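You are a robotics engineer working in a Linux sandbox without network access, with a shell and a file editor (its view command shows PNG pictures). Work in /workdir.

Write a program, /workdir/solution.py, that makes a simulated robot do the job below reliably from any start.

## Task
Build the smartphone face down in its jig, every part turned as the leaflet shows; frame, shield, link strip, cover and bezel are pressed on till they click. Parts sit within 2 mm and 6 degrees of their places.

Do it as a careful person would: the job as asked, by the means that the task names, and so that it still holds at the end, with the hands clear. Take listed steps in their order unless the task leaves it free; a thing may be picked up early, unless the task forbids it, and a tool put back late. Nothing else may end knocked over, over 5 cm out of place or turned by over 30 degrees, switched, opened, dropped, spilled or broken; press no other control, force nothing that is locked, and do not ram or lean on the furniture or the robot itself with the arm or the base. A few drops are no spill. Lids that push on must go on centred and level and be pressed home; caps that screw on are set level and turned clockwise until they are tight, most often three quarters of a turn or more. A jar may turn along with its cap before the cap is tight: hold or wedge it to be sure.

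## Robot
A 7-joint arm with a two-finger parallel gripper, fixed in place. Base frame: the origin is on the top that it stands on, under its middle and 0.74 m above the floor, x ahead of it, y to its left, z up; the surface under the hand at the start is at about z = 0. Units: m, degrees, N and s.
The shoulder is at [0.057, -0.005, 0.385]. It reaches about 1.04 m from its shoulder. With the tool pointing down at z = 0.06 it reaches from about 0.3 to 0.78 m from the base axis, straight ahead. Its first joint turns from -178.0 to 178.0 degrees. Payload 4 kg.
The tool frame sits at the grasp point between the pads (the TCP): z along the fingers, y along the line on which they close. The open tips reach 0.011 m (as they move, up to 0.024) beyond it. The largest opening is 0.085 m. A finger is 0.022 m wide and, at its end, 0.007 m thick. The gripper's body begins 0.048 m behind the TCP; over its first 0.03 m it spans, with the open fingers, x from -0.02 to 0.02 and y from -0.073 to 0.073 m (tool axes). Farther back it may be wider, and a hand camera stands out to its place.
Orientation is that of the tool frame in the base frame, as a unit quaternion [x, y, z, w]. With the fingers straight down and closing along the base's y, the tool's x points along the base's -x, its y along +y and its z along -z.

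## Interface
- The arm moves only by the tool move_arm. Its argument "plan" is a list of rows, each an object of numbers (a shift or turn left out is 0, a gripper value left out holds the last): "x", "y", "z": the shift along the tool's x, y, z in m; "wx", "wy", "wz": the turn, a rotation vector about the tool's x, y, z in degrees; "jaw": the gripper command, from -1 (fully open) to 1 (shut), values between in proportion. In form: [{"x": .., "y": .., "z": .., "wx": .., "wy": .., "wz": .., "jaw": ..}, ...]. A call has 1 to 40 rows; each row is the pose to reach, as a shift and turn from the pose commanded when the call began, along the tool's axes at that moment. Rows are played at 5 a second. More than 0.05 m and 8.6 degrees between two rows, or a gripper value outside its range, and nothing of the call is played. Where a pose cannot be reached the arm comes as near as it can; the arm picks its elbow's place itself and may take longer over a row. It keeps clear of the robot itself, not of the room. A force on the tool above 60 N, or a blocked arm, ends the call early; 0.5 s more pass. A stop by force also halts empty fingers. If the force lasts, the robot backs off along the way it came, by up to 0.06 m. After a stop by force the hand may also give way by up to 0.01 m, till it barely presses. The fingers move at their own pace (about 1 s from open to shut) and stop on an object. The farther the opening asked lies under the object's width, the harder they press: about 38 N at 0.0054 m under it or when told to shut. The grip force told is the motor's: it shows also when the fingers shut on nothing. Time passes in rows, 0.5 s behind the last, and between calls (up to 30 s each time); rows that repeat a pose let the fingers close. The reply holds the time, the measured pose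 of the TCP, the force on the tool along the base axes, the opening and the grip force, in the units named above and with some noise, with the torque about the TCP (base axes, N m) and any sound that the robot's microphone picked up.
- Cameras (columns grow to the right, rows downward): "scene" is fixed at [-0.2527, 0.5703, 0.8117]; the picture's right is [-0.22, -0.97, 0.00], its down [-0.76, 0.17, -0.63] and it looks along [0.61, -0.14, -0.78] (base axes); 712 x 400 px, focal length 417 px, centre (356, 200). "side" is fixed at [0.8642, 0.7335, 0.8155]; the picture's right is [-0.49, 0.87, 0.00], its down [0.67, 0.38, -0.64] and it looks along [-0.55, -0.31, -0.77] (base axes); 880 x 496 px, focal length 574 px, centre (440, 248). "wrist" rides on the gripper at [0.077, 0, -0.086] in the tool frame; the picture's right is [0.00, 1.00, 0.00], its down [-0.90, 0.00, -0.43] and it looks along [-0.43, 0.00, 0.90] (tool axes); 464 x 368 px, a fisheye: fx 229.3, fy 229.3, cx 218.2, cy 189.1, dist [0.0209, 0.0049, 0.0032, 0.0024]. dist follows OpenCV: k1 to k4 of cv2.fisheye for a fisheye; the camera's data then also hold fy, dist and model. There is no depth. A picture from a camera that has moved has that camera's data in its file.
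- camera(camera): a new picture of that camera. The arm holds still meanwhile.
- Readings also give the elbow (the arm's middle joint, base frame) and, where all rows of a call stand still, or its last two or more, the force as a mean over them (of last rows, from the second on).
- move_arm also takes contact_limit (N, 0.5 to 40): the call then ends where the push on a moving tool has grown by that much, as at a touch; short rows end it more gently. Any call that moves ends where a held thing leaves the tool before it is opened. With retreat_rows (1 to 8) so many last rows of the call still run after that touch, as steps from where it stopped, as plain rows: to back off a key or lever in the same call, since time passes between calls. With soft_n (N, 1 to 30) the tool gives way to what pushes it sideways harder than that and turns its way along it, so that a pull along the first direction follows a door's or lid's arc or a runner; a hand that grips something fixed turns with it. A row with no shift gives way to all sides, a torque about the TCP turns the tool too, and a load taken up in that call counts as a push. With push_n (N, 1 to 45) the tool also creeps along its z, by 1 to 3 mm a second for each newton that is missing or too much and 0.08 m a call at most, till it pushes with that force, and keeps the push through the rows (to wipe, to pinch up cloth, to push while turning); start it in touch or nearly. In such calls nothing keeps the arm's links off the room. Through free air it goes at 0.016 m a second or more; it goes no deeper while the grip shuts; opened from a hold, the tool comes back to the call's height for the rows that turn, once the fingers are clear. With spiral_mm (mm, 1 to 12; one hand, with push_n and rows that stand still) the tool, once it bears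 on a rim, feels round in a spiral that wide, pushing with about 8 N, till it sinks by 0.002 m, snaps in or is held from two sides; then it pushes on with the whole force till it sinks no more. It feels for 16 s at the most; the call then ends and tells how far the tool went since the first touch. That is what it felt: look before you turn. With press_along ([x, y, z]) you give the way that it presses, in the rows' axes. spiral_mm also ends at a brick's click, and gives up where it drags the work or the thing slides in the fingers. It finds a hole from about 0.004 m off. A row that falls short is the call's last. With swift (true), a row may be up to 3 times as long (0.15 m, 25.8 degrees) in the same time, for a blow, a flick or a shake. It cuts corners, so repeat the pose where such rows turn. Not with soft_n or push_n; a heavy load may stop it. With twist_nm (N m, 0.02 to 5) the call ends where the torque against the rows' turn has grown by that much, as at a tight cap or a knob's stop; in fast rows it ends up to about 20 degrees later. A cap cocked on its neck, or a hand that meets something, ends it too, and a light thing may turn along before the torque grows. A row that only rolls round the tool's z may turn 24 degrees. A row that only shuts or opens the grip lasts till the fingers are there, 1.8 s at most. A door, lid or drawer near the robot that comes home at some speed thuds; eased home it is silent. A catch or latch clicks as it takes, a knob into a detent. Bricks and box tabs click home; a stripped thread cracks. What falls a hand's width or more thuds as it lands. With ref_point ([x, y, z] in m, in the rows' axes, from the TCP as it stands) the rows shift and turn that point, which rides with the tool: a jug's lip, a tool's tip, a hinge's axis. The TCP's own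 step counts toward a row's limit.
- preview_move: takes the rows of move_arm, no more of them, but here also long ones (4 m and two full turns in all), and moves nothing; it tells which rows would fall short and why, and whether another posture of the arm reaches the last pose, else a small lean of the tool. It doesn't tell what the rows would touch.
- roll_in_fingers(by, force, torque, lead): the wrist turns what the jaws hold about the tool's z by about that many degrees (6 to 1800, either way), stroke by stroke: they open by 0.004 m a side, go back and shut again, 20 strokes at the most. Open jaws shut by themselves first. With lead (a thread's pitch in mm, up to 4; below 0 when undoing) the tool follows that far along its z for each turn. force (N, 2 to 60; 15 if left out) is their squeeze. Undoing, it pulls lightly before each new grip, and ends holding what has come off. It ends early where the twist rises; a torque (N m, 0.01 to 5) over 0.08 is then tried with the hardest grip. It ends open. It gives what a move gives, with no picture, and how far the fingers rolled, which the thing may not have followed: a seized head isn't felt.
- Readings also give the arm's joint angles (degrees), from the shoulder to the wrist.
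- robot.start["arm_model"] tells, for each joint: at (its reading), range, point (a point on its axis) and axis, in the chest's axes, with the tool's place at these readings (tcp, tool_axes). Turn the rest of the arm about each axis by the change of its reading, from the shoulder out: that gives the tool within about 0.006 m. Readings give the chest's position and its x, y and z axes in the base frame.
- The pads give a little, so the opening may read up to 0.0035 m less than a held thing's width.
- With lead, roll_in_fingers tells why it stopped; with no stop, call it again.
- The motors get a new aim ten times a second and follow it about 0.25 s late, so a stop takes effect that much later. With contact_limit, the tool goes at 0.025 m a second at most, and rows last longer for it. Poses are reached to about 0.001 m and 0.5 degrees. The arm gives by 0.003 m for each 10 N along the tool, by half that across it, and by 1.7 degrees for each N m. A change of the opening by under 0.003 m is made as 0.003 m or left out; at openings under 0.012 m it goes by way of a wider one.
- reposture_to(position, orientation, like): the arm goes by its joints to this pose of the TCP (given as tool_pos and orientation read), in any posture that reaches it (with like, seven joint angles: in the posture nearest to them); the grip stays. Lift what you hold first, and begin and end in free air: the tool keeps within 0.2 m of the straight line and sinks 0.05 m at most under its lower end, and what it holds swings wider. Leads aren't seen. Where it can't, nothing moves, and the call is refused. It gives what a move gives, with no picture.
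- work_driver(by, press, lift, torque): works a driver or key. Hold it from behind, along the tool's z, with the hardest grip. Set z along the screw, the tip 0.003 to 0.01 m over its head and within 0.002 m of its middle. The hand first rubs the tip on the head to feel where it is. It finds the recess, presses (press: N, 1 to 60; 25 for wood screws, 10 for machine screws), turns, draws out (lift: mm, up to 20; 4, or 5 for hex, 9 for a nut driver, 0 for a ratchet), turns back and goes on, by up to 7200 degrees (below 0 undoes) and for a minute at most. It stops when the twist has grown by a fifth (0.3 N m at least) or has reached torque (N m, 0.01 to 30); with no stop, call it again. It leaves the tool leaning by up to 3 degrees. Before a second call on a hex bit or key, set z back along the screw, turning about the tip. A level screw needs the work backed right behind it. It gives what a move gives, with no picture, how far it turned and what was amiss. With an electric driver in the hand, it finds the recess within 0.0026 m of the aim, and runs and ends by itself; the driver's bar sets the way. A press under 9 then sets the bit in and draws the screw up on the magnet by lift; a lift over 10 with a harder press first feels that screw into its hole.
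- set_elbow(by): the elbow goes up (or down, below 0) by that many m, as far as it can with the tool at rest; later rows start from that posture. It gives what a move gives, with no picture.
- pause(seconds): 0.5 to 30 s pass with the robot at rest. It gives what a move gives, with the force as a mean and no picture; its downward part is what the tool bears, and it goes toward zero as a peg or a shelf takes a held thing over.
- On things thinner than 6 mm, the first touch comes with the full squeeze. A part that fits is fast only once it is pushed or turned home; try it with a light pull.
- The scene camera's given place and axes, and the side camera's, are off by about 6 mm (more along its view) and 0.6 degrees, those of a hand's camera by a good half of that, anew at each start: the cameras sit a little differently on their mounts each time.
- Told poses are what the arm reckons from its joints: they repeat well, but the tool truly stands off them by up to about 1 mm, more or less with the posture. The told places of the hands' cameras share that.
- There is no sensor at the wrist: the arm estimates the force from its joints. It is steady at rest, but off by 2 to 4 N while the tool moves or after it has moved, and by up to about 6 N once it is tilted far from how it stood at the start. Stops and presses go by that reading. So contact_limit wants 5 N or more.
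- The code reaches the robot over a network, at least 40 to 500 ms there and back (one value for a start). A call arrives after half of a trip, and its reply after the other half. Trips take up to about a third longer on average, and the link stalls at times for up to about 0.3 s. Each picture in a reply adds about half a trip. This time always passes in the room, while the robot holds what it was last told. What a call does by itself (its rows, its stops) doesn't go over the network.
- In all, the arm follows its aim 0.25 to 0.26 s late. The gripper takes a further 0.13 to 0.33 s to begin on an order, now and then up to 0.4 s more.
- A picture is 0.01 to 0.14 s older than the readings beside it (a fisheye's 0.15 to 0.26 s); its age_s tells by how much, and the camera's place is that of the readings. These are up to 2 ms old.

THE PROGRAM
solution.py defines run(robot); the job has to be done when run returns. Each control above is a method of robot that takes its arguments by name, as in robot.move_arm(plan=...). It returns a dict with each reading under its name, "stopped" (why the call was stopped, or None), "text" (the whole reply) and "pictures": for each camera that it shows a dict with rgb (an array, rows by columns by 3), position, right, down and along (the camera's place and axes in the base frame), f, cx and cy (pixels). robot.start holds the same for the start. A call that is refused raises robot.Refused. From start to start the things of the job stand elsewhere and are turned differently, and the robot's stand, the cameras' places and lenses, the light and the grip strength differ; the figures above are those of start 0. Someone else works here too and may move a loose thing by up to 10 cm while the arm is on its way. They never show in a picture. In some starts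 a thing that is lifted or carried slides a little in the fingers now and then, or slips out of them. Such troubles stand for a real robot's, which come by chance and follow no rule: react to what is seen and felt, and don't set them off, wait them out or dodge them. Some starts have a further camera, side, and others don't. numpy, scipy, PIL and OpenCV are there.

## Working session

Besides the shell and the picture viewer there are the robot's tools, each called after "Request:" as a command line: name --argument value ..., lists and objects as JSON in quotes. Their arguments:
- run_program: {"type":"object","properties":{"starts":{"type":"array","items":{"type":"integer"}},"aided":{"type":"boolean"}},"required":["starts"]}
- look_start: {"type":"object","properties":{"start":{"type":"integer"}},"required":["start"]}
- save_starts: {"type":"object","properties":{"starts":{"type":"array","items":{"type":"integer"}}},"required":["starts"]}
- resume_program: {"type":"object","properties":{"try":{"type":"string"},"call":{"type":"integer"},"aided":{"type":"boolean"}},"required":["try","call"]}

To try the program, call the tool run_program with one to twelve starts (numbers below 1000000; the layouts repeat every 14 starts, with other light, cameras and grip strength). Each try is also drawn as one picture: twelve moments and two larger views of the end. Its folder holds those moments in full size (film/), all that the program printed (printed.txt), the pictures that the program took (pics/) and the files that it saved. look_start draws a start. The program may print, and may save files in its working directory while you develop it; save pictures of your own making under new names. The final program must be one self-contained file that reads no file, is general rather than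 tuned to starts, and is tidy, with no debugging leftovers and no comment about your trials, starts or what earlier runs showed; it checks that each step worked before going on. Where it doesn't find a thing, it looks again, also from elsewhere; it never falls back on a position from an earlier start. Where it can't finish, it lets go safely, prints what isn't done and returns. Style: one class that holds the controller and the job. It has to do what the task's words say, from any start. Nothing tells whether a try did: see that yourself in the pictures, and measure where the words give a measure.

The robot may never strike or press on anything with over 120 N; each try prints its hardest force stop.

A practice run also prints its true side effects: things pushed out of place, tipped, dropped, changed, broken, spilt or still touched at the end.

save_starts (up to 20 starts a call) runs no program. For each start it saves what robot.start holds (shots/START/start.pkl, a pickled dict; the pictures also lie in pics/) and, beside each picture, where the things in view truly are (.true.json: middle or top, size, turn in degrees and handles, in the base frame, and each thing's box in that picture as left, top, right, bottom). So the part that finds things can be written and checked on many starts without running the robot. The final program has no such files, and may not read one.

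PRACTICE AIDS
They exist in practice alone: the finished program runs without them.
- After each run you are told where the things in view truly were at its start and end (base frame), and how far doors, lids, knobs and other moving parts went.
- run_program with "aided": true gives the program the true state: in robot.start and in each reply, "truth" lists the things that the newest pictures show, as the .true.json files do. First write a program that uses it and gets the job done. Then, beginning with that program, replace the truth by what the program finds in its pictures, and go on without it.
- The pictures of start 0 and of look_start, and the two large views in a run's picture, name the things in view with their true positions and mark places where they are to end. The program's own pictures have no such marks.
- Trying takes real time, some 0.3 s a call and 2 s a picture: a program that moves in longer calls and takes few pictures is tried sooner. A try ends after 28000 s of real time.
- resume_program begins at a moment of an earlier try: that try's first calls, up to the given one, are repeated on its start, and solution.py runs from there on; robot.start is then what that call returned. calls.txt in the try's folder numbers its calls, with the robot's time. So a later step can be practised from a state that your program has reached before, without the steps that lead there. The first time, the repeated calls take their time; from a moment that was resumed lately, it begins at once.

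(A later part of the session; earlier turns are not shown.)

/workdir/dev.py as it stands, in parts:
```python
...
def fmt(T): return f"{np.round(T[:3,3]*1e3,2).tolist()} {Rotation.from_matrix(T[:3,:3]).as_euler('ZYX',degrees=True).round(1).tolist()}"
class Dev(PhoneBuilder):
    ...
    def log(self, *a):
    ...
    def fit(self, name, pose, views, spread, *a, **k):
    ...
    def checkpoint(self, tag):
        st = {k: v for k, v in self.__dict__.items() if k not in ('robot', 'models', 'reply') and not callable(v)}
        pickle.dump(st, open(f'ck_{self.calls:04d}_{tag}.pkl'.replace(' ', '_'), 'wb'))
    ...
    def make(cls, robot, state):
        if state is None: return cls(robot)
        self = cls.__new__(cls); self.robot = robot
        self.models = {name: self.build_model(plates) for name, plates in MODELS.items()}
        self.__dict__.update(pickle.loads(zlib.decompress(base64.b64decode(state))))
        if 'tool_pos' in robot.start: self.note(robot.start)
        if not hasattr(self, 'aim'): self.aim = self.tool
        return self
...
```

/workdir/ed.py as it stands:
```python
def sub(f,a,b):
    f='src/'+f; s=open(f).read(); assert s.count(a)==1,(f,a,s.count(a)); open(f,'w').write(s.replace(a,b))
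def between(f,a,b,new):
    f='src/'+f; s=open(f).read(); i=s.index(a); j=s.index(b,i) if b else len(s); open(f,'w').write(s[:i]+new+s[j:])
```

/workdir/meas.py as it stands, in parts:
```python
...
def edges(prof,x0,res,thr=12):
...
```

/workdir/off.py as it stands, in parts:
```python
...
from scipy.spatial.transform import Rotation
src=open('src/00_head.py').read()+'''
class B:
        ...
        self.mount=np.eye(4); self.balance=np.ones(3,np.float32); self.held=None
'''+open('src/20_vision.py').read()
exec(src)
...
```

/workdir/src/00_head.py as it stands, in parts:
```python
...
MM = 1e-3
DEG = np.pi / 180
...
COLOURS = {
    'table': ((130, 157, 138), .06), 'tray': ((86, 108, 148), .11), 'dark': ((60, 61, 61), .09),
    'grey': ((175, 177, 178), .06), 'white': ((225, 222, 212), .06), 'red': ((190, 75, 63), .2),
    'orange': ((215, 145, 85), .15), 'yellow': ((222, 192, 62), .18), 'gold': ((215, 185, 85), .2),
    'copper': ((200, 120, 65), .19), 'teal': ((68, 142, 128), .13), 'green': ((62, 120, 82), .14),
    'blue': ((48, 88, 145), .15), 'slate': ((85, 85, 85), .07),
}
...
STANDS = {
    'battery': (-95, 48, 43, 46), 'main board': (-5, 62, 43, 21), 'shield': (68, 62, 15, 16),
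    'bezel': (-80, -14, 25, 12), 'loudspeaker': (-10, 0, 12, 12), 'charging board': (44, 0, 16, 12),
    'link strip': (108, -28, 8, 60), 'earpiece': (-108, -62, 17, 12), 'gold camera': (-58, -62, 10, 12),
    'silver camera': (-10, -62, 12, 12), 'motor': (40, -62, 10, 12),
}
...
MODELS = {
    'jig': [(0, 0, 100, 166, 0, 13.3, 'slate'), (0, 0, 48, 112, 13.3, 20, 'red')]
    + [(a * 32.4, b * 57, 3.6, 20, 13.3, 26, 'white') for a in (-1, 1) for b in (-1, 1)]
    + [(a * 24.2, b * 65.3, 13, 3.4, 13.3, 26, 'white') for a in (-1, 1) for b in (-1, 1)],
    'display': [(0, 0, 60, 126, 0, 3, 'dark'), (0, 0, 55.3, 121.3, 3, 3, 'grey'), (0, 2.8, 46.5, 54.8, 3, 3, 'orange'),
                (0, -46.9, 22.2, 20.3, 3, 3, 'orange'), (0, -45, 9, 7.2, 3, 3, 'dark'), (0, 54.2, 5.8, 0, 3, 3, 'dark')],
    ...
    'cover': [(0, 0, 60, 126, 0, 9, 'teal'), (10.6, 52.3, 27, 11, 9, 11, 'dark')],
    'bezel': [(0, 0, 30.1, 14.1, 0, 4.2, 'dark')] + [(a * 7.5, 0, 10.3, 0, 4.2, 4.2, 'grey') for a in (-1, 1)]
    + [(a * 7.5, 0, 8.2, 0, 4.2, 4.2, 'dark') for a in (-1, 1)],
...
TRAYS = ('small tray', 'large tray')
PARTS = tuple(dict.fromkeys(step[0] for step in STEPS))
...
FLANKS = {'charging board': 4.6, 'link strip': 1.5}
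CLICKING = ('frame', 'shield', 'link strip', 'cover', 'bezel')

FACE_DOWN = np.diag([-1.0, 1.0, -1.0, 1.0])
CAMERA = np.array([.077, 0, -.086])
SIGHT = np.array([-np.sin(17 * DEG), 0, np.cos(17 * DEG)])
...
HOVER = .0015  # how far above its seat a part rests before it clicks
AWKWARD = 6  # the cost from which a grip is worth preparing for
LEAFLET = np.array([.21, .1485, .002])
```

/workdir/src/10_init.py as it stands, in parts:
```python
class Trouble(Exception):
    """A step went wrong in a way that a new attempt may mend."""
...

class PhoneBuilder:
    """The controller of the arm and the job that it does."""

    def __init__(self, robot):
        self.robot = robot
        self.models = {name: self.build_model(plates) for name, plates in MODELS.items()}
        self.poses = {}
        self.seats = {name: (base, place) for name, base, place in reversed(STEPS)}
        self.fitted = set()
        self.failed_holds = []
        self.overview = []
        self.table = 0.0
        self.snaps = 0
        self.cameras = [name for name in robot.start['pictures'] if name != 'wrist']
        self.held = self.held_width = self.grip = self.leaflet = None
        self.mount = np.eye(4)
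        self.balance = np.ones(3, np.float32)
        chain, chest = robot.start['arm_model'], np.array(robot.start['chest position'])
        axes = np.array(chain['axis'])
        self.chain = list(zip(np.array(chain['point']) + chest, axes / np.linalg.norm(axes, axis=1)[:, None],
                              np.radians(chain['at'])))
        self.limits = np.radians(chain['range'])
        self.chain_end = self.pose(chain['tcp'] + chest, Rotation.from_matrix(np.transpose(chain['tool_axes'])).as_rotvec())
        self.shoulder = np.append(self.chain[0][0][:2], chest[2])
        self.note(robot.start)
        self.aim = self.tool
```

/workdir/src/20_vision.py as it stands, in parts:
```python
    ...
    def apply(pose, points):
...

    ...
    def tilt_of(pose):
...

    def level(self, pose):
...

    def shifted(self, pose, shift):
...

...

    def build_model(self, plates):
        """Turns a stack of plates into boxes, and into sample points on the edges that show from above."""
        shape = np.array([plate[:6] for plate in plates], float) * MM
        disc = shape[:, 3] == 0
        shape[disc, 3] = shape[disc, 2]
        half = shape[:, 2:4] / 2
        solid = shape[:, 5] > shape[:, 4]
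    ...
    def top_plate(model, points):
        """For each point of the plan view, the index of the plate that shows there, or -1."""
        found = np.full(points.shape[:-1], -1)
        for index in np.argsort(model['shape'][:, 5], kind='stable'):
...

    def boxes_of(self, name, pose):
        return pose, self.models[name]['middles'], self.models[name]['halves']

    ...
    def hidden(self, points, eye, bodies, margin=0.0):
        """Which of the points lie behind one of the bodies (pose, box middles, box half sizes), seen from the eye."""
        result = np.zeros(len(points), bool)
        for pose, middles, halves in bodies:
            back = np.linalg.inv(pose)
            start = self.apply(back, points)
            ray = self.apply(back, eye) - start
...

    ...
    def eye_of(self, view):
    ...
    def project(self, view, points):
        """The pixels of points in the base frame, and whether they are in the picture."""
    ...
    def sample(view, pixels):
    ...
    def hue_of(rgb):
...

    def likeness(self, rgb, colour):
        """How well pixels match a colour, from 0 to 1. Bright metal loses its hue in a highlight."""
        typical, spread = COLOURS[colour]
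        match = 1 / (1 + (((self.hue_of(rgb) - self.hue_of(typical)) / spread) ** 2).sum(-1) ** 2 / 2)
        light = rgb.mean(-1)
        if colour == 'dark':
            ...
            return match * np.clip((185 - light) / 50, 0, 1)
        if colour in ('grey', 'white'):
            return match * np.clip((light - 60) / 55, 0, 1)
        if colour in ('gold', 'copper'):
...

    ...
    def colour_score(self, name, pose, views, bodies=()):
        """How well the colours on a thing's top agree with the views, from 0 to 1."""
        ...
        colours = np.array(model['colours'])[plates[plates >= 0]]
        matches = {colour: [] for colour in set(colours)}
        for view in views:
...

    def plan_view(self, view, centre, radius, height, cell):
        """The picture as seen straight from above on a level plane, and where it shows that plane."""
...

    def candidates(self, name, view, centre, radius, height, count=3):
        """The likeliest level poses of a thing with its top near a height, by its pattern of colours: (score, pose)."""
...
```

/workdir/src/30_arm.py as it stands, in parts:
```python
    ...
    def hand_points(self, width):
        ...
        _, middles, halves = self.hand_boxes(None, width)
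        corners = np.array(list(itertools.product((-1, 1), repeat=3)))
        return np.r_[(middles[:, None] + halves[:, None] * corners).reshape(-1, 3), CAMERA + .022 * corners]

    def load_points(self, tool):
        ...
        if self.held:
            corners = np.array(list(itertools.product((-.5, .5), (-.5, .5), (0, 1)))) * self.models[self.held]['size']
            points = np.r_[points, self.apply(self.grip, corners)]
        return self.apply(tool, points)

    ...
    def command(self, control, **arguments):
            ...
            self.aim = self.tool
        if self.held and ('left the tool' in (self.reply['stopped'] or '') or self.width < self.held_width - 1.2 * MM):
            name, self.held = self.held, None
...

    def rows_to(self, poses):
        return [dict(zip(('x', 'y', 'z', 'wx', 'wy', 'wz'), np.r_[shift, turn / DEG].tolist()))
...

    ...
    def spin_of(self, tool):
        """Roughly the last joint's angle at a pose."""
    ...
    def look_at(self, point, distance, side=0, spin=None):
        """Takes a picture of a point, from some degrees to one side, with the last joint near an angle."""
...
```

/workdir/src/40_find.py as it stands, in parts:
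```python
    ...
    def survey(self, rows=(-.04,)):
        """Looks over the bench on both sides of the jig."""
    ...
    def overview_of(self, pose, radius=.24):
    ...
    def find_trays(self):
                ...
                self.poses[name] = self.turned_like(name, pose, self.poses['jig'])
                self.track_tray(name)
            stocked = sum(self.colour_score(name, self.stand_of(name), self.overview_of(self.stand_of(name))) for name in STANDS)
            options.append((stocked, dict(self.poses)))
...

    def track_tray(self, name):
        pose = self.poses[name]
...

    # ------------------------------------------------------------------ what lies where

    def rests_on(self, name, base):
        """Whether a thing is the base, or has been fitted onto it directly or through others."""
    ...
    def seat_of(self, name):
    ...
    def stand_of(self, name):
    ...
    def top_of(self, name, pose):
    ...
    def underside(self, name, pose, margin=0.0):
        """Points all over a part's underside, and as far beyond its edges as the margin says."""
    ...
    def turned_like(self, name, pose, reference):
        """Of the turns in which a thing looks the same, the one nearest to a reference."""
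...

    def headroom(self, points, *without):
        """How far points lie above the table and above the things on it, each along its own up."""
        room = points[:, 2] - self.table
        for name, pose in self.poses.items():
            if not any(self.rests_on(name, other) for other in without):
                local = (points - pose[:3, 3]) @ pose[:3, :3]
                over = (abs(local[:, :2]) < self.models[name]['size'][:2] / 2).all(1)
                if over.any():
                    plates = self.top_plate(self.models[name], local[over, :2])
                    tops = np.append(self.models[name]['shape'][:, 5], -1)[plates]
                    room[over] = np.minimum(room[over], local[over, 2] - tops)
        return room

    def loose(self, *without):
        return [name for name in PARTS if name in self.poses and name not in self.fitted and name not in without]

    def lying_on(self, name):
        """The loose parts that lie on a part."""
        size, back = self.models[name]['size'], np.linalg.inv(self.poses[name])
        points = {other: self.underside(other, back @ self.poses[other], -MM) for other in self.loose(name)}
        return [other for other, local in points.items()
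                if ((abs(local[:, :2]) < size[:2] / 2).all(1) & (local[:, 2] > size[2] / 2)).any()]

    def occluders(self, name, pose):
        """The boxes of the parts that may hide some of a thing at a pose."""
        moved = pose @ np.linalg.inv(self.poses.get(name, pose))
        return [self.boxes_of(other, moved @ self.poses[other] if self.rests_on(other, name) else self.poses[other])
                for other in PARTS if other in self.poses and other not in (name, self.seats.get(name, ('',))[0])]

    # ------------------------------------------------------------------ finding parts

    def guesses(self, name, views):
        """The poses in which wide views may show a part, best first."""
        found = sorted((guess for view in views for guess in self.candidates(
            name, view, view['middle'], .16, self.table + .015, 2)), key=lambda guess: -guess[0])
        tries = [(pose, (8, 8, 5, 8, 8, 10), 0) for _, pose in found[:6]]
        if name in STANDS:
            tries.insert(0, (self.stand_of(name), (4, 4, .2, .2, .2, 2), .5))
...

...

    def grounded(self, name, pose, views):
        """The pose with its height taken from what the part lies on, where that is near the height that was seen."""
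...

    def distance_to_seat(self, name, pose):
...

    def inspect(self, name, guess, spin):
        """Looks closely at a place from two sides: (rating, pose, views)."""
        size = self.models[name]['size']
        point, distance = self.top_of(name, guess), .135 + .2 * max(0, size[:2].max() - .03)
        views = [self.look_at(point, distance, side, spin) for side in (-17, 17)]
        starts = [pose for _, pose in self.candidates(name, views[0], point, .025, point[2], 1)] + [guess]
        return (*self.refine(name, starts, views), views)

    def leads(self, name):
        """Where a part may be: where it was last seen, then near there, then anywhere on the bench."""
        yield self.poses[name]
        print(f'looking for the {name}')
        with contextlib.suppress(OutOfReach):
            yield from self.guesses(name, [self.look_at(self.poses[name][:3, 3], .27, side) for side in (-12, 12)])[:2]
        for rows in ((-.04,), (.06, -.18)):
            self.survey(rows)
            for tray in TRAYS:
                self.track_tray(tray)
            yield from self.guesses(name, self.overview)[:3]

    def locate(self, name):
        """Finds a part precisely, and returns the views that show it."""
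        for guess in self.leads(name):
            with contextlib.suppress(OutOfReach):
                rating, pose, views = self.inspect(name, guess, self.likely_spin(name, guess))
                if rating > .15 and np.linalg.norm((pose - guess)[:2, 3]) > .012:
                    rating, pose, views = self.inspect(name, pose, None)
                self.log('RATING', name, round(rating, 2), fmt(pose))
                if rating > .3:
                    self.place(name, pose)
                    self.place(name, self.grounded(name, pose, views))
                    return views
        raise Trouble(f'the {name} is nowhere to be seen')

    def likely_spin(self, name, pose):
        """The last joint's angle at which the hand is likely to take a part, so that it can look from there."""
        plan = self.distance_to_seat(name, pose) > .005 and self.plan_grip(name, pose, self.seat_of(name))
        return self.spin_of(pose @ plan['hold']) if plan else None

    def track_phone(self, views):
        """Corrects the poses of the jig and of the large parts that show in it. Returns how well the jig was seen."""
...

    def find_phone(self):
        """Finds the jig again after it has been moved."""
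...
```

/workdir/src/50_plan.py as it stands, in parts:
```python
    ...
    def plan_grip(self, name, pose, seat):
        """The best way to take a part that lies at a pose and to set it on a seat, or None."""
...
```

```bash
cd /workdir; cp -r src tmp/src_033; cat > p1.py <<'E'
from ed import *
# ---- head
sub('00_head.py',"""'green': ((62, 120, 82), .14),
    'blue': ((48, 88, 145), .15), 'slate': ((85, 85, 85), .07),""","""'green': ((60, 108, 74), .14),
    'blue': ((50, 80, 128), .15), 'slate': ((85, 85, 85), .07), 'steel': ((110, 110, 110), .08),""")
sub('00_head.py',"(a * 7.5, 0, 10.3, 0, 4.2, 4.2, 'grey')","(a * 7.5, 0, 10.3, 0, 4.2, 4.2, 'steel')")
sub('00_head.py',"""CLICKING = ('frame', 'shield', 'link strip', 'cover', 'bezel')
""","""CLICKING = ('frame', 'shield', 'link strip', 'cover', 'bezel')
# The ways in which a small part may come to lie, as turns from upright: on its face, or on one of its edges.
TUMBLES = ((0, 180, 0), (90, 0, 0), (-90, 0, 0), (0, 90, 0), (0, -90, 0))
""")
sub('00_head.py',"""AWKWARD = 6  # the cost from which a grip is worth preparing for
""","""SMALL = .035  # the length up to which a part can turn over as it falls
AWKWARD = 6  # the cost from which a grip is worth preparing for
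""")
sub('00_head.py',"""LEAFLET = np.array([.21, .1485, .002])
""","""LEAFLET = np.array([.21, .1485, .002])
CORNERS = np.array(list(itertools.product((-1, 1), repeat=3)))
""")
# ---- init
sub('10_init.py','''class PhoneBuilder:''','''class Stuck(Exception):
    """The job cannot go on."""


class PhoneBuilder:''')
sub('10_init.py',"""        self.models = {name: self.build_model(plates) for name, plates in MODELS.items()}
""","""        self.attitudes = {name: self.build_attitudes(name) for name in MODELS}
        self.models = {name: attitudes[0] for name, attitudes in self.attitudes.items()}
""")
sub('10_init.py',"""        self.fitted = set()
        self.failed_holds = []
        self.overview = []
""","""        self.fitted, self.astray = set(), set()
        self.failed_holds, self.shoved, self.overview = [], [], []
""")
# ---- vision
sub('20_vision.py','''    def build_model(self, plates):
''','''    def build_attitudes(self, name):
        """A model of a thing for each way in which it can lie, upright first. Its 'frame' is the thing's own axes."""
        upright = dict(self.build_model(MODELS[name]), frame=np.eye(4), flank=FLANKS.get(name, MODELS[name][0][5]) * MM)
        attitudes = [upright]
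        solids = [plate for plate in MODELS[name] if plate[5] > plate[4]]
        for turn in TUMBLES if upright['size'].max() < SMALL else ():
            frame = self.pose(turn=np.radians(turn)).round()
            middles = self.apply(frame, upright['middles'])
            halves = abs(self.apply(frame, np.array([(plate[2], plate[3] or plate[2], plate[5] - plate[4]) for plate in solids]))) * MM / 2
            frame[:3, 3] = -np.append(middles[0, :2], (middles - halves)[:, 2].min())
            plates = [(x, y, 2 * a, 2 * b, z - c, z + c, plate[6])
                      for (x, y, z), (a, b, c), plate in zip((middles + frame[:3, 3]) / MM, halves / MM, solids)]
            attitudes.append(dict(self.build_model(plates), frame=frame, flank=plates[0][5] * MM))
        return attitudes

    def build_model(self, plates):
''')
between('20_vision.py',"        found = np.full(points.shape[:-1], -1)","    def boxes_of",'''        order = np.argsort(model['shape'][:, 5], kind='stable')[::-1]
        x, y, width, length = model['shape'][order, :4].T
        across, along = ((points[..., :1] - x) * 2 / width) ** 2, ((points[..., 1:] - y) * 2 / length) ** 2
        inside = np.where(model['disc'][order], across + along, np.maximum(across, along)) <= 1
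        return np.where(inside.any(-1), order[inside.argmax(-1)], -1)

''')
sub('20_vision.py','''    def likeness(self, rgb, colour):
        """How well pixels match a colour, from 0 to 1. Bright metal loses its hue in a highlight."""
        typical, spread = COLOURS[colour]
        match = 1 / (1 + (((self.hue_of(rgb) - self.hue_of(typical)) / spread) ** 2).sum(-1) ** 2 / 2)
''','''    def likeness(self, rgb, colour, lenience=1.0):
        """How well pixels match a colour, from 0 to 1. Bright metal loses its hue in a highlight."""
        typical, spread = COLOURS[colour]
        match = 1 / (1 + (((self.hue_of(rgb) - self.hue_of(typical)) / (spread * lenience)) ** 2).sum(-1) ** 2 / 2)
''')
sub('20_vision.py','''        if colour in ('grey', 'white'):
''','''        if colour == 'steel':
            return match * np.clip((light - 40) / 40, 0, 1)
        if colour in ('grey', 'white'):
''')
between('20_vision.py',"        matches = {colour: [] for colour in set(colours)}","    def plan_view",'''        matches, in_sight = {colour: [] for colour in set(colours)}, 0
        for view in views:
            eye = self.eye_of(view)[:3, 3]
            pixels, seen = self.project(view, points)
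            seen &= ~self.hidden(points, eye, [view['hand']] if view['hand'] else [])
            in_sight += seen.sum()
            seen &= ~self.hidden(points, eye, bodies)
            rgb = self.sample(view, pixels[None])[0]
            for colour in matches:
                matches[colour] += list(self.likeness(rgb[seen & (colours == colour)], colour, 1.3 if colour == 'dark' else 1.1))
        means = [(np.mean(values), len(values)) for values in matches.values() if values]
        if not means:
            return 0.0
        means, counts = np.array(means).T
        return float(np.exp(np.average(np.log(means + .02), weights=np.sqrt(counts))) * min(1, 2 * counts.sum() / in_sight))

''')
sub('20_vision.py',"""        for pose, middles, halves in bodies:
            back = np.linalg.inv(pose)
""","""        for pose, middles, halves in bodies if len(points) else ():
            back = np.linalg.inv(pose)
""")
# ---- arm
sub('30_arm.py',"""        corners = np.array(list(itertools.product((-1, 1), repeat=3)))
        return np.r_[(middles[:, None] + halves[:, None] * corners).reshape(-1, 3), CAMERA + .022 * corners]
""","""        return np.r_[(middles[:, None] + halves[:, None] * CORNERS).reshape(-1, 3), CAMERA + .022 * CORNERS]

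    def corners_of(self, name):
        return (CORNERS + (0, 0, 1)) * self.models[name]['size'] / 2
""")
sub('30_arm.py',"""            corners = np.array(list(itertools.product((-.5, .5), (-.5, .5), (0, 1)))) * self.models[self.held]['size']
            points = np.r_[points, self.apply(self.grip, corners)]
""","""            points = np.r_[points, self.apply(self.grip, self.corners_of(self.held))]
""")
between('30_arm.py',"        if self.held and ('left the tool'","    def rows_to","""        if self.held and (self.reply['gripper_force'] < 1.5 or self.width < self.held_width - 1.5 * MM):
            name, self.held = self.held, None
            self.let_lie(name)
            self.astray.add(name)
            raise Trouble(f'the {name} slipped out of the fingers')

""")
# ---- find
between('40_find.py','    def headroom','    def loose','''    def headroom(self, points, *without):
        """How far points lie above the table and, for the lower ones, above the things on it, each along its own up."""
        room = points[:, 2] - self.table
        low = np.flatnonzero(room < room.min() + .045)
        points = points[low]
        least, most = points.min(0), points.max(0)
        for name, pose in self.poses.items():
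            model = self.models[name]
            near = (np.maximum(least - pose[:3, 3], pose[:3, 3] - most)[:2] < .71 * model['size'].max()).all()
            if near and not any(self.rests_on(name, other) for other in without):
                local = (points - pose[:3, 3]) @ pose[:3, :3]
                over = (abs(local[:, :2]) < model['size'][:2] / 2).all(1)
                if over.any():
                    tops = np.append(model['shape'][:, 5], -1)[self.top_plate(model, local[over, :2])]
                    room[low[over]] = np.minimum(room[low[over]], local[over, 2] - tops)
        return room

    def rested(self, name, pose, view=None):
        """Where a part would come to rest if it sank through a pose, straight down or along a view's line of sight."""
        way = self.eye_of(view)[:3, 3] - self.top_of(name, pose) if view else np.array([0, 0, 1])
        for height in np.arange(.044, -MM, -2 * MM):
            lowered = self.shifted(pose, way / way[2] * (self.table + height - pose[2, 3]))
            if np.quantile(self.headroom(self.underside(name, lowered, -MM), name), .25) < MM:
                break
        return lowered

    def let_lie(self, name):
        """Notes how a part is likely to lie after it has left the fingers."""
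        own = self.poses[name] @ self.models[name]['frame']
        pose, self.models[name] = max(((own @ np.linalg.inv(model['frame']), model) for model in self.attitudes[name]),
                                      key=lambda option: option[0][2, 2])
        self.place(name, self.rested(name, self.level(pose)))

    def upright(self, name):
        return self.models[name] is self.attitudes[name][0]

''')
sub('40_find.py','''                for other in PARTS if other in self.poses and other not in (name, self.seats.get(name, ('',))[0])]
''','''                for other in PARTS if other in self.poses and other not in (name, self.seats.get(name, ('',))[0])
                and (self.rests_on(other, name) or np.linalg.norm((self.poses[other] - pose)[:2, 3]) < .15)]
''')
between('40_find.py','    def guesses','    def grounded','''    def plausibility(self, name, pose):
        """Whether a part could be at a pose, from 0 to 1: not inside other things, which may look like it, nor in the air."""
        model = self.models[name]
        if model['size'].max() > .1:
            return 1.0
        points = self.underside(name, pose @ self.pose((0, 0, .75 * model['flank'])), -1.5 * MM)
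        room = self.headroom(points, name)
        in_fixed = (self.headroom(points, name, *self.loose()) < 0).mean()
        afloat = room.min() > model['flank'] + .008 and 'cover' in self.poses
        doubt = (1 - .4 * (room < 0).mean()) if self.upright(name) else .75 * (room > 0).mean() ** 3
        return doubt * (1 - in_fixed) ** 3 * (.4 if afloat else 1)

    def rate(self, name, start, views, spread, reaches):
        """Fits a part to views from a starting pose: (rating from 0 to 1, pose)."""
        pose, share = self.fit(name, start, views, spread, reaches, self.occluders(name, start))
        return share * self.colour_score(name, pose, views, self.occluders(name, pose)) * self.plausibility(name, pose), pose

    def guesses(self, name, views, stand=False):
        """The poses in which wide views may show a part, best first: (rating, pose)."""
        found = sorted(((score, pose, view) for view in views for score, pose in self.candidates(
            name, view, view['middle'], .16, self.table + .015, 3)), key=lambda guess: -guess[0])
        tries = [(self.stand_of(name), (4, 4, .2, .2, .2, 2), .5)] if stand else []
        tries += [(self.rested(name, pose, view), (8, 8, 5, 8, 8, 10), 0) for _, pose, view in found[:10]]
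        rated = []
        for pose, spread, bonus in tries:
            if len(rated) < 6 and all(np.linalg.norm(pose[:2, 3] - other[:2, 3]) > .008 for _, other in rated):
                near = [view for view in views if np.linalg.norm((view['middle'] - pose[:3, 3])[:2]) < .24] or views
                rating, pose = self.rate(name, pose, near, spread, (6, 4, 3, 2, 2))
                rated.append(((rating + .1 * bonus) * (1 + bonus), pose))
        return sorted(rated, key=lambda guess: -guess[0])

    def take_stock(self):
        """Notes where the overview shows each part."""
        for name in sorted(PARTS, key=lambda name: (name == 'cover', -self.models[name]['size'].prod())):
            self.poses[name] = self.turned_like(name, self.guesses(name, self.overview, name in STANDS)[0][1], self.poses['jig'])

    def search(self, name, views):
        """The places at which wide views may show a part, however it lies, best first."""
        noted, found = self.models[name], []
        for self.models[name] in self.attitudes[name]:
            found += self.guesses(name, views)
            if max(rating for rating, _ in found) > .5:
                break
        self.models[name], places = noted, []
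        for rating, pose in sorted(found, key=lambda guess: -guess[0]):
            if rating > .05 and all(np.linalg.norm((pose - other)[:2, 3]) > .02 for other in places):
                places.append(pose)
        return places[:3]

    def refine(self, name, start, views):
        """The fit to close views from a starting pose: (rating, pose). Lying flat is the likelier way."""
        pose, _ = self.fit(name, start, views, (8, 8, 8, 20, 20, 12), (10, 8, 6, 4), self.occluders(name, start))
        rating, pose = self.rate(name, pose, views, (4, 4, 4, 10, 10, 8), (3, 2, 2))
        if self.tilt_of(pose) < 9 * DEG:
            flat_rating, flat = self.rate(name, self.level(pose), views, (2, 2, 2, .05, .05, 3), (3, 2, 2))
            if 1.05 * flat_rating > rating:
                return 1.05 * flat_rating, flat
        return rating, pose

    def recognise(self, name, guess, views):
        """The best fit of a part to close views of a place, however it lies: (rating, pose, model)."""
        noted, rated = self.models[name], []
        point = views[0]['middle']
        for model in self.attitudes[name]:
            self.models[name] = model
            found = [pose for _, pose in self.candidates(name, views[0], point, .035, point[2], 2)]
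            for index, start in enumerate([guess] + found[:1] + [self.rested(name, pose, views[0]) for pose in found]):
                if index < 2 or max(entry[0] for entry in rated) < .5:
                    for turn in (0, np.pi / 2) if name == 'shield' else (0,):
                        rating, pose = self.refine(name, start @ self.pose(turn=(0, 0, turn)), views)
                        known = model is noted and index == 0 and not self.upright(name)
                        rated.append((rating * (1.15 if known else 1), pose, model))
            if max(entry[0] for entry in rated) > .5 and self.upright(name):
                break
        self.models[name] = noted
        return max(rated, key=lambda entry: entry[0])

''')
between('40_find.py','    def inspect','    def track_phone','''    def inspect(self, name, guess, spin):
        """Looks closely at a place from two sides: (rating, pose, model, views)."""
        point, distance = self.top_of(name, guess), .135 + .2 * max(0, self.models[name]['size'].max() - .03)
        views = [self.look_at(point, distance, side, spin) for side in (-17, 17)]
        return (*self.recognise(name, guess, views), views)

    def leads(self, name):
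        """Where a part may be: where it was last seen, then near there, then anywhere on the bench."""
        yield self.poses[name]
        print(f'looking for the {name}')
        place = self.poses[name][:3, 3]
        with contextlib.suppress(OutOfReach):
            if np.linalg.norm(place - self.poses['jig'][:3, 3]) < .12:
                self.find_phone()
            yield from self.search(name, [self.look_at(place, .24, side) for side in (-12, 12)])
        for rows in ((-.04,), (.06, -.14), (.02, -.22)):
            self.survey(rows)
            for tray in TRAYS:
                self.track_tray(tray, self.overview_of(self.poses[tray], .3), 15)
            yield from self.search(name, self.overview)

    def locate(self, name):
        """Finds a part precisely, and returns the views that show it or what covers it."""
        needed = .36
        for guess in self.leads(name):
            with contextlib.suppress(OutOfReach):
                rating, pose, model, views = self.inspect(name, guess, self.likely_spin(name, guess))
                if rating > .15 and np.linalg.norm((pose - guess)[:2, 3]) > .015:
                    rating, pose, model, views = self.inspect(name, pose, None)
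                self.log('RATING', name, round(rating, 2), fmt(pose), fmt(model['frame']) if model['frame'][2, 2] < 1 else '')
                if rating > needed:
                    self.models[name] = model
                    self.astray.discard(name)
                    self.place(name, self.turned_like(name, pose, self.poses['jig']) if self.upright(name) else pose)
                    for tray in TRAYS:
                        if np.linalg.norm((self.poses[tray] - pose)[:2, 3]) < .17:
                            self.track_tray(tray, views, 3)
                    self.place(name, self.grounded(name, self.poses[name], views))
                    return views
                if self.lying_on(name) and name not in self.astray:
                    return views
            needed = max(.22, needed - .02)
        raise Stuck(f'the {name} is nowhere to be seen')

    def likely_spin(self, name, pose):
        """The last joint's angle at which the hand is likely to take a part, so that it can look from there."""
        plan = self.distance_to_seat(name, pose) > .005 and self.plan_grip(name, pose, self.seat_of(name), ask=False)
        return self.spin_of(pose @ plan['hold']) if plan else None

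''')
between('40_find.py','    def track_tray','    # ------------------------------------------------------------------ what lies','''    def track_tray(self, name, views, slack):
        """Corrects a tray's pose, which may be off by about slack mm."""
        pose, share = self.fit(name, self.poses[name], views, (slack, slack, .01, .01, .01, slack / 2),
                               (14, 12, 9, 6, 4, 3, 2) if slack > 5 else (6, 4, 3, 2), self.occluders(name, self.poses[name]))
        if slack > 5 or share > .4:
            self.poses[name] = pose

''')
sub('40_find.py',"                self.track_tray(name)\n","                self.track_tray(name, self.overview_of(pose, .3), 15)\n")
sub('40_find.py',"np.linalg.norm((self.poses[other] - pose)[:2, 3]) < .15)]","np.linalg.norm((self.poses[other] - pose)[:2, 3]) < reach)]")
sub('40_find.py',"""        moved = pose @ np.linalg.inv(self.poses.get(name, pose))
""","""        moved, reach = pose @ np.linalg.inv(self.poses.get(name, pose)), .09 + .6 * self.models[name]['size'].max()
""")
E
python3 p1.py; sed -i "s/        self.models = {name: self.build_model(plates) for name, plates in MODELS.items()}/        self.attitudes = {name: self.build_attitudes(name) for name in MODELS}; self.models = {name: a[0] for name, a in self.attitudes.items()}; self.astray = set(); self.shoved = []/; s/if k not in ('robot', 'models', 'reply')/if k not in ('robot', 'models', 'reply', 'attitudes')/" dev.py; cat t6.py | head -30
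```

```text
from off2 import *
b=ck((15,12),'survey'); b.fitted=set(); b.failed_holds=[]; b.seats={name: (base, place) for name, base, place in reversed(STEPS)}
def show(p): return p and f"hold {fmt(p['hold']@FACE_DOWN)} "+' '.join(f'{k} {p[k]:.4f}' for k in ('cost','width','bite'))
for name,base,place in STEPS:
    b.seats[name]=base,place; b.fitted.discard(name)
    b.place(name,b.grounded(name,b.poses[name],[]) if 0 else b.poses[name])
    t=time.time(); p=b.plan_grip(name,b.poses[name],b.seat_of(name)); print(name,show(p),b.lying_on(name),round(time.time()-t,1))
    if name=='cover':
        t=time.time(); d=b.plan_detour(name); print('  detour',d and (d[0],fmt(d[1]),show(d[2])),round(time.time()-t,1))
        t=time.time(); g=b.plan_shove(name); print('  shove',fmt(b.poses[name]),g is not None and fmt(g),round(time.time()-t,1))
    b.place(name,b.seat_of(name)); b.fitted.add(name)
    if name in CLICKING: print('   touch',fmt(np.linalg.inv(b.poses[name])@b.touch_pose(name,0,np.eye(4))@FACE_DOWN))
```

```bash
cd /workdir && ls -la && wc -l src/*.py && cat src/00_head.py src/10_init.py
```

```text
total 300
drwxr-xr-x  8 agent agent  4096 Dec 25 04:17 .
drwxr-xr-x 22 root  root   4096 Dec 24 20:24 ..
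-rw-r--r--  1 agent agent  3820 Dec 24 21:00 ba.py
-rw-r--r--  1 agent agent  1674 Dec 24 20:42 body.py
-rw-r--r--  1 agent agent   200 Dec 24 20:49 cal0.npy
-rw-r--r--  1 agent agent  2098 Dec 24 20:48 cal0.py
-rw-r--r--  1 agent agent   200 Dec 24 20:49 cal1.npy
-rw-r--r--  1 agent agent  1140 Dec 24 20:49 cal1.py
-rw-r--r--  1 agent agent  3630 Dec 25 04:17 dev.py
-rw-r--r--  1 agent agent  1650 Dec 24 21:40 e_g1.py
-rw-r--r--  1 agent agent  1382 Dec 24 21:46 e_g2.py
-rw-r--r--  1 agent agent  1956 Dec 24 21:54 e_g3.py
-rw-r--r--  1 agent agent  1467 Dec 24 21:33 e_id.py
-rw-r--r--  1 agent agent   324 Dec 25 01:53 e_job.py
-rw-r--r--  1 agent agent   402 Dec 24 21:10 e_survey.py
-rw-r--r--  1 agent agent  3123 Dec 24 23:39 e_x1.py
-rw-r--r--  1 agent agent  2163 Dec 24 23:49 e_x2.py
-rw-r--r--  1 agent agent  5013 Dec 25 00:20 e_x3.py
-rw-r--r--  1 agent agent  1658 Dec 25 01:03 e_x4.py
-rw-r--r--  1 agent agent  2797 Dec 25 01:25 e_x5.py
-rw-r--r--  1 agent agent   263 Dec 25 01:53 ed.py
-rwxr-xr-x  1 agent agent   334 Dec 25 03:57 lg.sh
-rw-r--r--  1 agent agent  1752 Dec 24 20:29 lib0.py
-rw-r--r--  1 agent agent  2858 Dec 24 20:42 lib1.py
-rwxr-xr-x  1 agent agent   256 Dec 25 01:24 ls.sh
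-rwxr-xr-x  1 agent agent   172 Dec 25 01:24 lt.sh
-rw-r--r--  1 agent agent  2112 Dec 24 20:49 meas.py
-rw-r--r--  1 agent agent   523 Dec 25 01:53 mk.py
-rw-r--r--  1 agent agent   459 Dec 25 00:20 mkvar.py
-rw-r--r--  1 agent agent  1420 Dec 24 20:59 off.py
-rw-r--r--  1 agent agent  2148 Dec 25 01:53 off2.py
-rw-r--r--  1 agent agent 18048 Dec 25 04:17 p1.py
drwxr-xr-x  2 agent agent  4096 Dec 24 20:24 pics
drwxr-xr-x 75 agent agent  4096 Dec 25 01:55 runs
-rw-r--r--  1 agent agent   402 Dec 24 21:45 sh.py
drwxr-xr-x 46 agent agent  4096 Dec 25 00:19 shots
-rw-r--r--  1 agent agent 85097 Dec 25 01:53 solution.py
drwxr-xr-x  2 agent agent  4096 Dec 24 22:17 src
drwxr-xr-x  3 agent agent  4096 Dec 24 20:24 start0
-rw-r--r--  1 agent agent  1300 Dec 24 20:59 t1.py
-rw-r--r--  1 agent agent  1547 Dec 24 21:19 t2.py
-rw-r--r--  1 agent agent  1696 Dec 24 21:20 t3.py
-rw-r--r--  1 agent agent  1197 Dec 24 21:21 t4.py
-rw-r--r--  1 agent agent   845 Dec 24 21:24 t5.py
-rw-r--r--  1 agent agent  1005 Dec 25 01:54 t6.py
-rw-r--r--  1 agent agent  1948 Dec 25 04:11 t7.py
drwxr-xr-x  4 agent agent  4096 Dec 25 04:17 tmp
-rw-r--r--  1 agent agent  1298 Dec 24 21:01 truth.py
-rw-r--r--  1 agent agent  1064 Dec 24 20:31 viz.py
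  108 src/00_head.py
   41 src/10_init.py
  344 src/20_vision.py
  222 src/30_arm.py
  386 src/40_find.py
  104 src/50_plan.py
  310 src/60_job.py
    4 src/90_run.py
 1519 total
"""Builds the smartphone in its jig, in the order and the turn that the leaflet shows."""
import contextlib
import functools
import itertools

import cv2
import numpy as np
from scipy.spatial.transform import Rotation

MM = 1e-3
DEG = np.pi / 180

# Typical look of each surface, and how far its hue may stray.
COLOURS = {
    'table': ((130, 157, 138), .06), 'tray': ((86, 108, 148), .11), 'dark': ((60, 61, 61), .09),
    'grey': ((175, 177, 178), .06), 'white': ((225, 222, 212), .06), 'red': ((190, 75, 63), .2),
    'orange': ((215, 145, 85), .15), 'yellow': ((222, 192, 62), .18), 'gold': ((215, 185, 85), .2),
    'copper': ((200, 120, 65), .19), 'teal': ((68, 142, 128), .13), 'green': ((60, 108, 74), .14),
    'blue': ((50, 80, 128), .15), 'slate': ((85, 85, 85), .07), 'steel': ((110, 110, 110), .08),
}

# The stands that are moulded into the small tray, by the part that each is made for: (x, y, width, length) in mm.
STANDS = {
    'battery': (-95, 48, 43, 46), 'main board': (-5, 62, 43, 21), 'shield': (68, 62, 15, 16),
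    'bezel': (-80, -14, 25, 12), 'loudspeaker': (-10, 0, 12, 12), 'charging board': (44, 0, 16, 12),
    'link strip': (108, -28, 8, 60), 'earpiece': (-108, -62, 17, 12), 'gold camera': (-58, -62, 10, 12),
    'silver camera': (-10, -62, 12, 12), 'motor': (40, -62, 10, 12),
}

# Each thing is a stack of plates: (x, y, width, length, bottom, top, colour), in mm from the middle of
# its underside, with y toward the top end of the phone. A length of 0 makes the plate a disc.
MODELS = {
    'jig': [(0, 0, 100, 166, 0, 13.3, 'slate'), (0, 0, 48, 112, 13.3, 20, 'red')]
    + [(a * 32.4, b * 57, 3.6, 20, 13.3, 26, 'white') for a in (-1, 1) for b in (-1, 1)]
    + [(a * 24.2, b * 65.3, 13, 3.4, 13.3, 26, 'white') for a in (-1, 1) for b in (-1, 1)],
    'display': [(0, 0, 60, 126, 0, 3, 'dark'), (0, 0, 55.3, 121.3, 3, 3, 'grey'), (0, 2.8, 46.5, 54.8, 3, 3, 'orange'),
                (0, -46.9, 22.2, 20.3, 3, 3, 'orange'), (0, -45, 9, 7.2, 3, 3, 'dark'), (0, 54.2, 5.8, 0, 3, 3, 'dark')],
    'frame': [(0, 0, 60, 126, 0, 2.5, 'grey')]
    + [(a * 17.7, -14.35, 8.8, 46.2, 2.5, 2.5, 'yellow') for a in (-1, 1)]
    + [(a * 27.55, 0, 1.6, 123.4, 2.5, 5, 'dark') for a in (-1, 1)]
    + [(0, y, 53.5, 1.6, 2.5, 5, 'dark') for y in (-60.9, -43.3, 14.6, 43.7, 60.9)]
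    + [(x, y, 1.6, 16, 2.5, 5, 'dark') for x, y in ((-10.35, -52.1), (12.4, -52.1), (-4.45, 52.3), (10.6, 52.3))],
    'motor': [(0, 0, 12.7, 14.8, 0, 5.8, 'grey'), (0, 0, 8.8, 0, 5.8, 5.8, 'red')],
    'charging board': [(0, 0, 20.1, 14.8, 0, 3, 'blue'), (-1.1, -4, 8.7, 6.8, 3, 4.7, 'grey'),
                       (0, 4.2, 10.1, 4, 3, 4.5, 'dark'), (0, 4.2, 8, 1.4, 4.5, 4.5, 'gold')],
    'loudspeaker': [(0, 0, 14.8, 14.8, 0, 5.7, 'dark'), (0, 0, 10.7, 11.3, 5.7, 5.7, 'grey'),
                    (0, 0, 7.6, 8.3, 5.7, 5.7, 'dark')],
    'silver camera': [(0, 0, 14.5, 14.6, 0, 5.4, 'grey'), (0, 0, 11, 0, 5.4, 7.2, 'dark')],
    'gold camera': [(0, 0, 12.6, 14.6, 0, 5.2, 'gold'), (0, 0, 8.2, 0, 5.2, 7, 'dark')],
    'earpiece': [(0, 0, 20.7, 14.7, 0, 6, 'white'), (0, 0, 14.5, 4.8, 6, 6, 'dark')],
    'main board': [(0, 0, 52.3, 26.2, 0, 3.5, 'green'), (-15.6, 0, 15.6, 16.6, 3.5, 5.6, 'dark'),
                   (3, 4.5, 8, 9.2, 3.5, 4.2, 'dark'), (17, -3, 13.8, 13.8, 3.5, 4.4, 'grey'),
                   (1, -8.5, 10.1, 4, 3.5, 4.5, 'dark'), (1, -8.5, 8, 1.4, 4.5, 4.5, 'gold')],
    'battery': [(0, 0, 52.1, 54.7, 0, 5, 'dark'), (0, 23, 51.8, 8.7, 5, 5, 'yellow')],
    'shield': [(0, 0, 18.5, 19.5, 0, 2.8, 'copper')],
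    'link strip': [(0, 0, 10, 62.6, 0, 1.5, 'orange')] + [(0, b * 34.1, 11.8, 5.8, 0, 2.4, 'grey') for b in (-1, 1)],
    'cover': [(0, 0, 60, 126, 0, 9, 'teal'), (10.6, 52.3, 27, 11, 9, 11, 'dark')],
    'bezel': [(0, 0, 30.1, 14.1, 0, 4.2, 'dark')] + [(a * 7.5, 0, 10.3, 0, 4.2, 4.2, 'steel') for a in (-1, 1)]
    + [(a * 7.5, 0, 8.2, 0, 4.2, 4.2, 'dark') for a in (-1, 1)],
    'small tray': [(0, 0, 300, 210, 0, 4, 'tray')] + [(*stand, 4, 11, 'tray') for stand in STANDS.values()]
    + [(a * 147.5, 0, 5, 210, 0, 11, 'tray') for a in (-1, 1)] + [(0, b * 102.5, 300, 5, 0, 11, 'tray') for b in (-1, 1)],
    'large tray': [(0, 0, 300, 190, 0, 4, 'tray'), (0, 0, 50, 116, 4, 11, 'tray'), (92, 0, 50, 116, 4, 11, 'tray')]
    + [(a * 147.5, 0, 5, 190, 0, 11, 'tray') for a in (-1, 1)] + [(0, b * 92.5, 300, 5, 0, 11, 'tray') for b in (-1, 1)],
}

# The steps: each part, what it is set on, and where on that (mm). All parts are turned as the jig is.
# The link strip only clicks with free room beneath it, so the main board waits on the battery till it has.
STEPS = (
    ('display', 'jig', (0, 0, 20)),
    ('frame', 'display', (0, 0, 3)),
    ('motor', 'frame', (20, -52.1, 2.5)),
    ('charging board', 'frame', (1, -52.1, 2.5)),
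    ('loudspeaker', 'frame', (-18.95, -52.1, 2.5)),
    ('silver camera', 'frame', (19.05, 52.3, 2.5)),
    ('gold camera', 'frame', (3.05, 52.3, 2.5)),
    ('earpiece', 'frame', (-16, 52.3, 2.5)),
    ('battery', 'frame', (0, -14.3, 2.5)),
    ('main board', 'battery', (0, 12, 5)),
    ('shield', 'main board', (-15.6, 0, 4.7)),
    ('link strip', 'main board', (1, -42.8, 4.8)),
    ('main board', 'frame', (0, 29.15, 2.5)),
    ('cover', 'frame', (0, 0, 2.5)),
    ('bezel', 'cover', (10.6, 52.3, 9.4)),
)
TRAYS = ('small tray', 'large tray')
PARTS = tuple(dict.fromkeys(step[0] for step in STEPS))
# In how many turns a thing looks the same.
SYMMETRY = {'loudspeaker': 4, 'silver camera': 4, 'motor': 2, 'gold camera': 2, 'earpiece': 2, 'shield': 2,
            'link strip': 2, 'bezel': 2, 'small tray': 2, 'large tray': 2}
# How high a part's sides are, where that is more than its lowest plate (mm).
FLANKS = {'charging board': 4.6, 'link strip': 1.5}
CLICKING = ('frame', 'shield', 'link strip', 'cover', 'bezel')
# The ways in which a small part may come to lie, as turns from upright: on its face, or on one of its edges.
TUMBLES = ((0, 180, 0), (90, 0, 0), (-90, 0, 0), (0, 90, 0), (0, -90, 0))

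FACE_DOWN = np.diag([-1.0, 1.0, -1.0, 1.0])
CAMERA = np.array([.077, 0, -.086])
SIGHT = np.array([-np.sin(17 * DEG), 0, np.cos(17 * DEG)])
PAD = np.array([0, 0, .02])
CRUISE = .048  # the height that clears all things on the bench
PLAY = .008  # how much wider than a part the fingers open to take it
RELEASE = .004  # and to let go of it
BLUNT = .0023  # the end of a finger that has no pad
HOVER = .0015  # how far above its seat a part rests before it clicks
SMALL = .035  # the length up to which a part can turn over as it falls
AWKWARD = 6  # the cost from which a grip is worth preparing for
LEAFLET = np.array([.21, .1485, .002])
CORNERS = np.array(list(itertools.product((-1, 1), repeat=3)))


class Trouble(Exception):
    """A step went wrong in a way that a new attempt may mend."""


class OutOfReach(Trouble):
    """The arm cannot get to a pose."""


class Stuck(Exception):
    """The job cannot go on."""


class PhoneBuilder:
    """The controller of the arm and the job that it does."""

    def __init__(self, robot):
        self.robot = robot
        self.attitudes = {name: self.build_attitudes(name) for name in MODELS}
        self.models = {name: attitudes[0] for name, attitudes in self.attitudes.items()}
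        self.poses = {}
        self.seats = {name: (base, place) for name, base, place in reversed(STEPS)}
        self.fitted, self.astray = set(), set()
        self.failed_holds, self.shoved, self.overview = [], [], []
        self.table = 0.0
        self.snaps = 0
        self.cameras = [name for name in robot.start['pictures'] if name != 'wrist']
        self.held = self.held_width = self.grip = self.leaflet = None
        self.mount = np.eye(4)
        self.balance = np.ones(3, np.float32)
        chain, chest = robot.start['arm_model'], np.array(robot.start['chest position'])
        axes = np.array(chain['axis'])
        self.chain = list(zip(np.array(chain['point']) + chest, axes / np.linalg.norm(axes, axis=1)[:, None],
                              np.radians(chain['at'])))
        self.limits = np.radians(chain['range'])
        self.chain_end = self.pose(chain['tcp'] + chest, Rotation.from_matrix(np.transpose(chain['tool_axes'])).as_rotvec())
        self.shoulder = np.append(self.chain[0][0][:2], chest[2])
        self.note(robot.start)
        self.aim = self.tool
```

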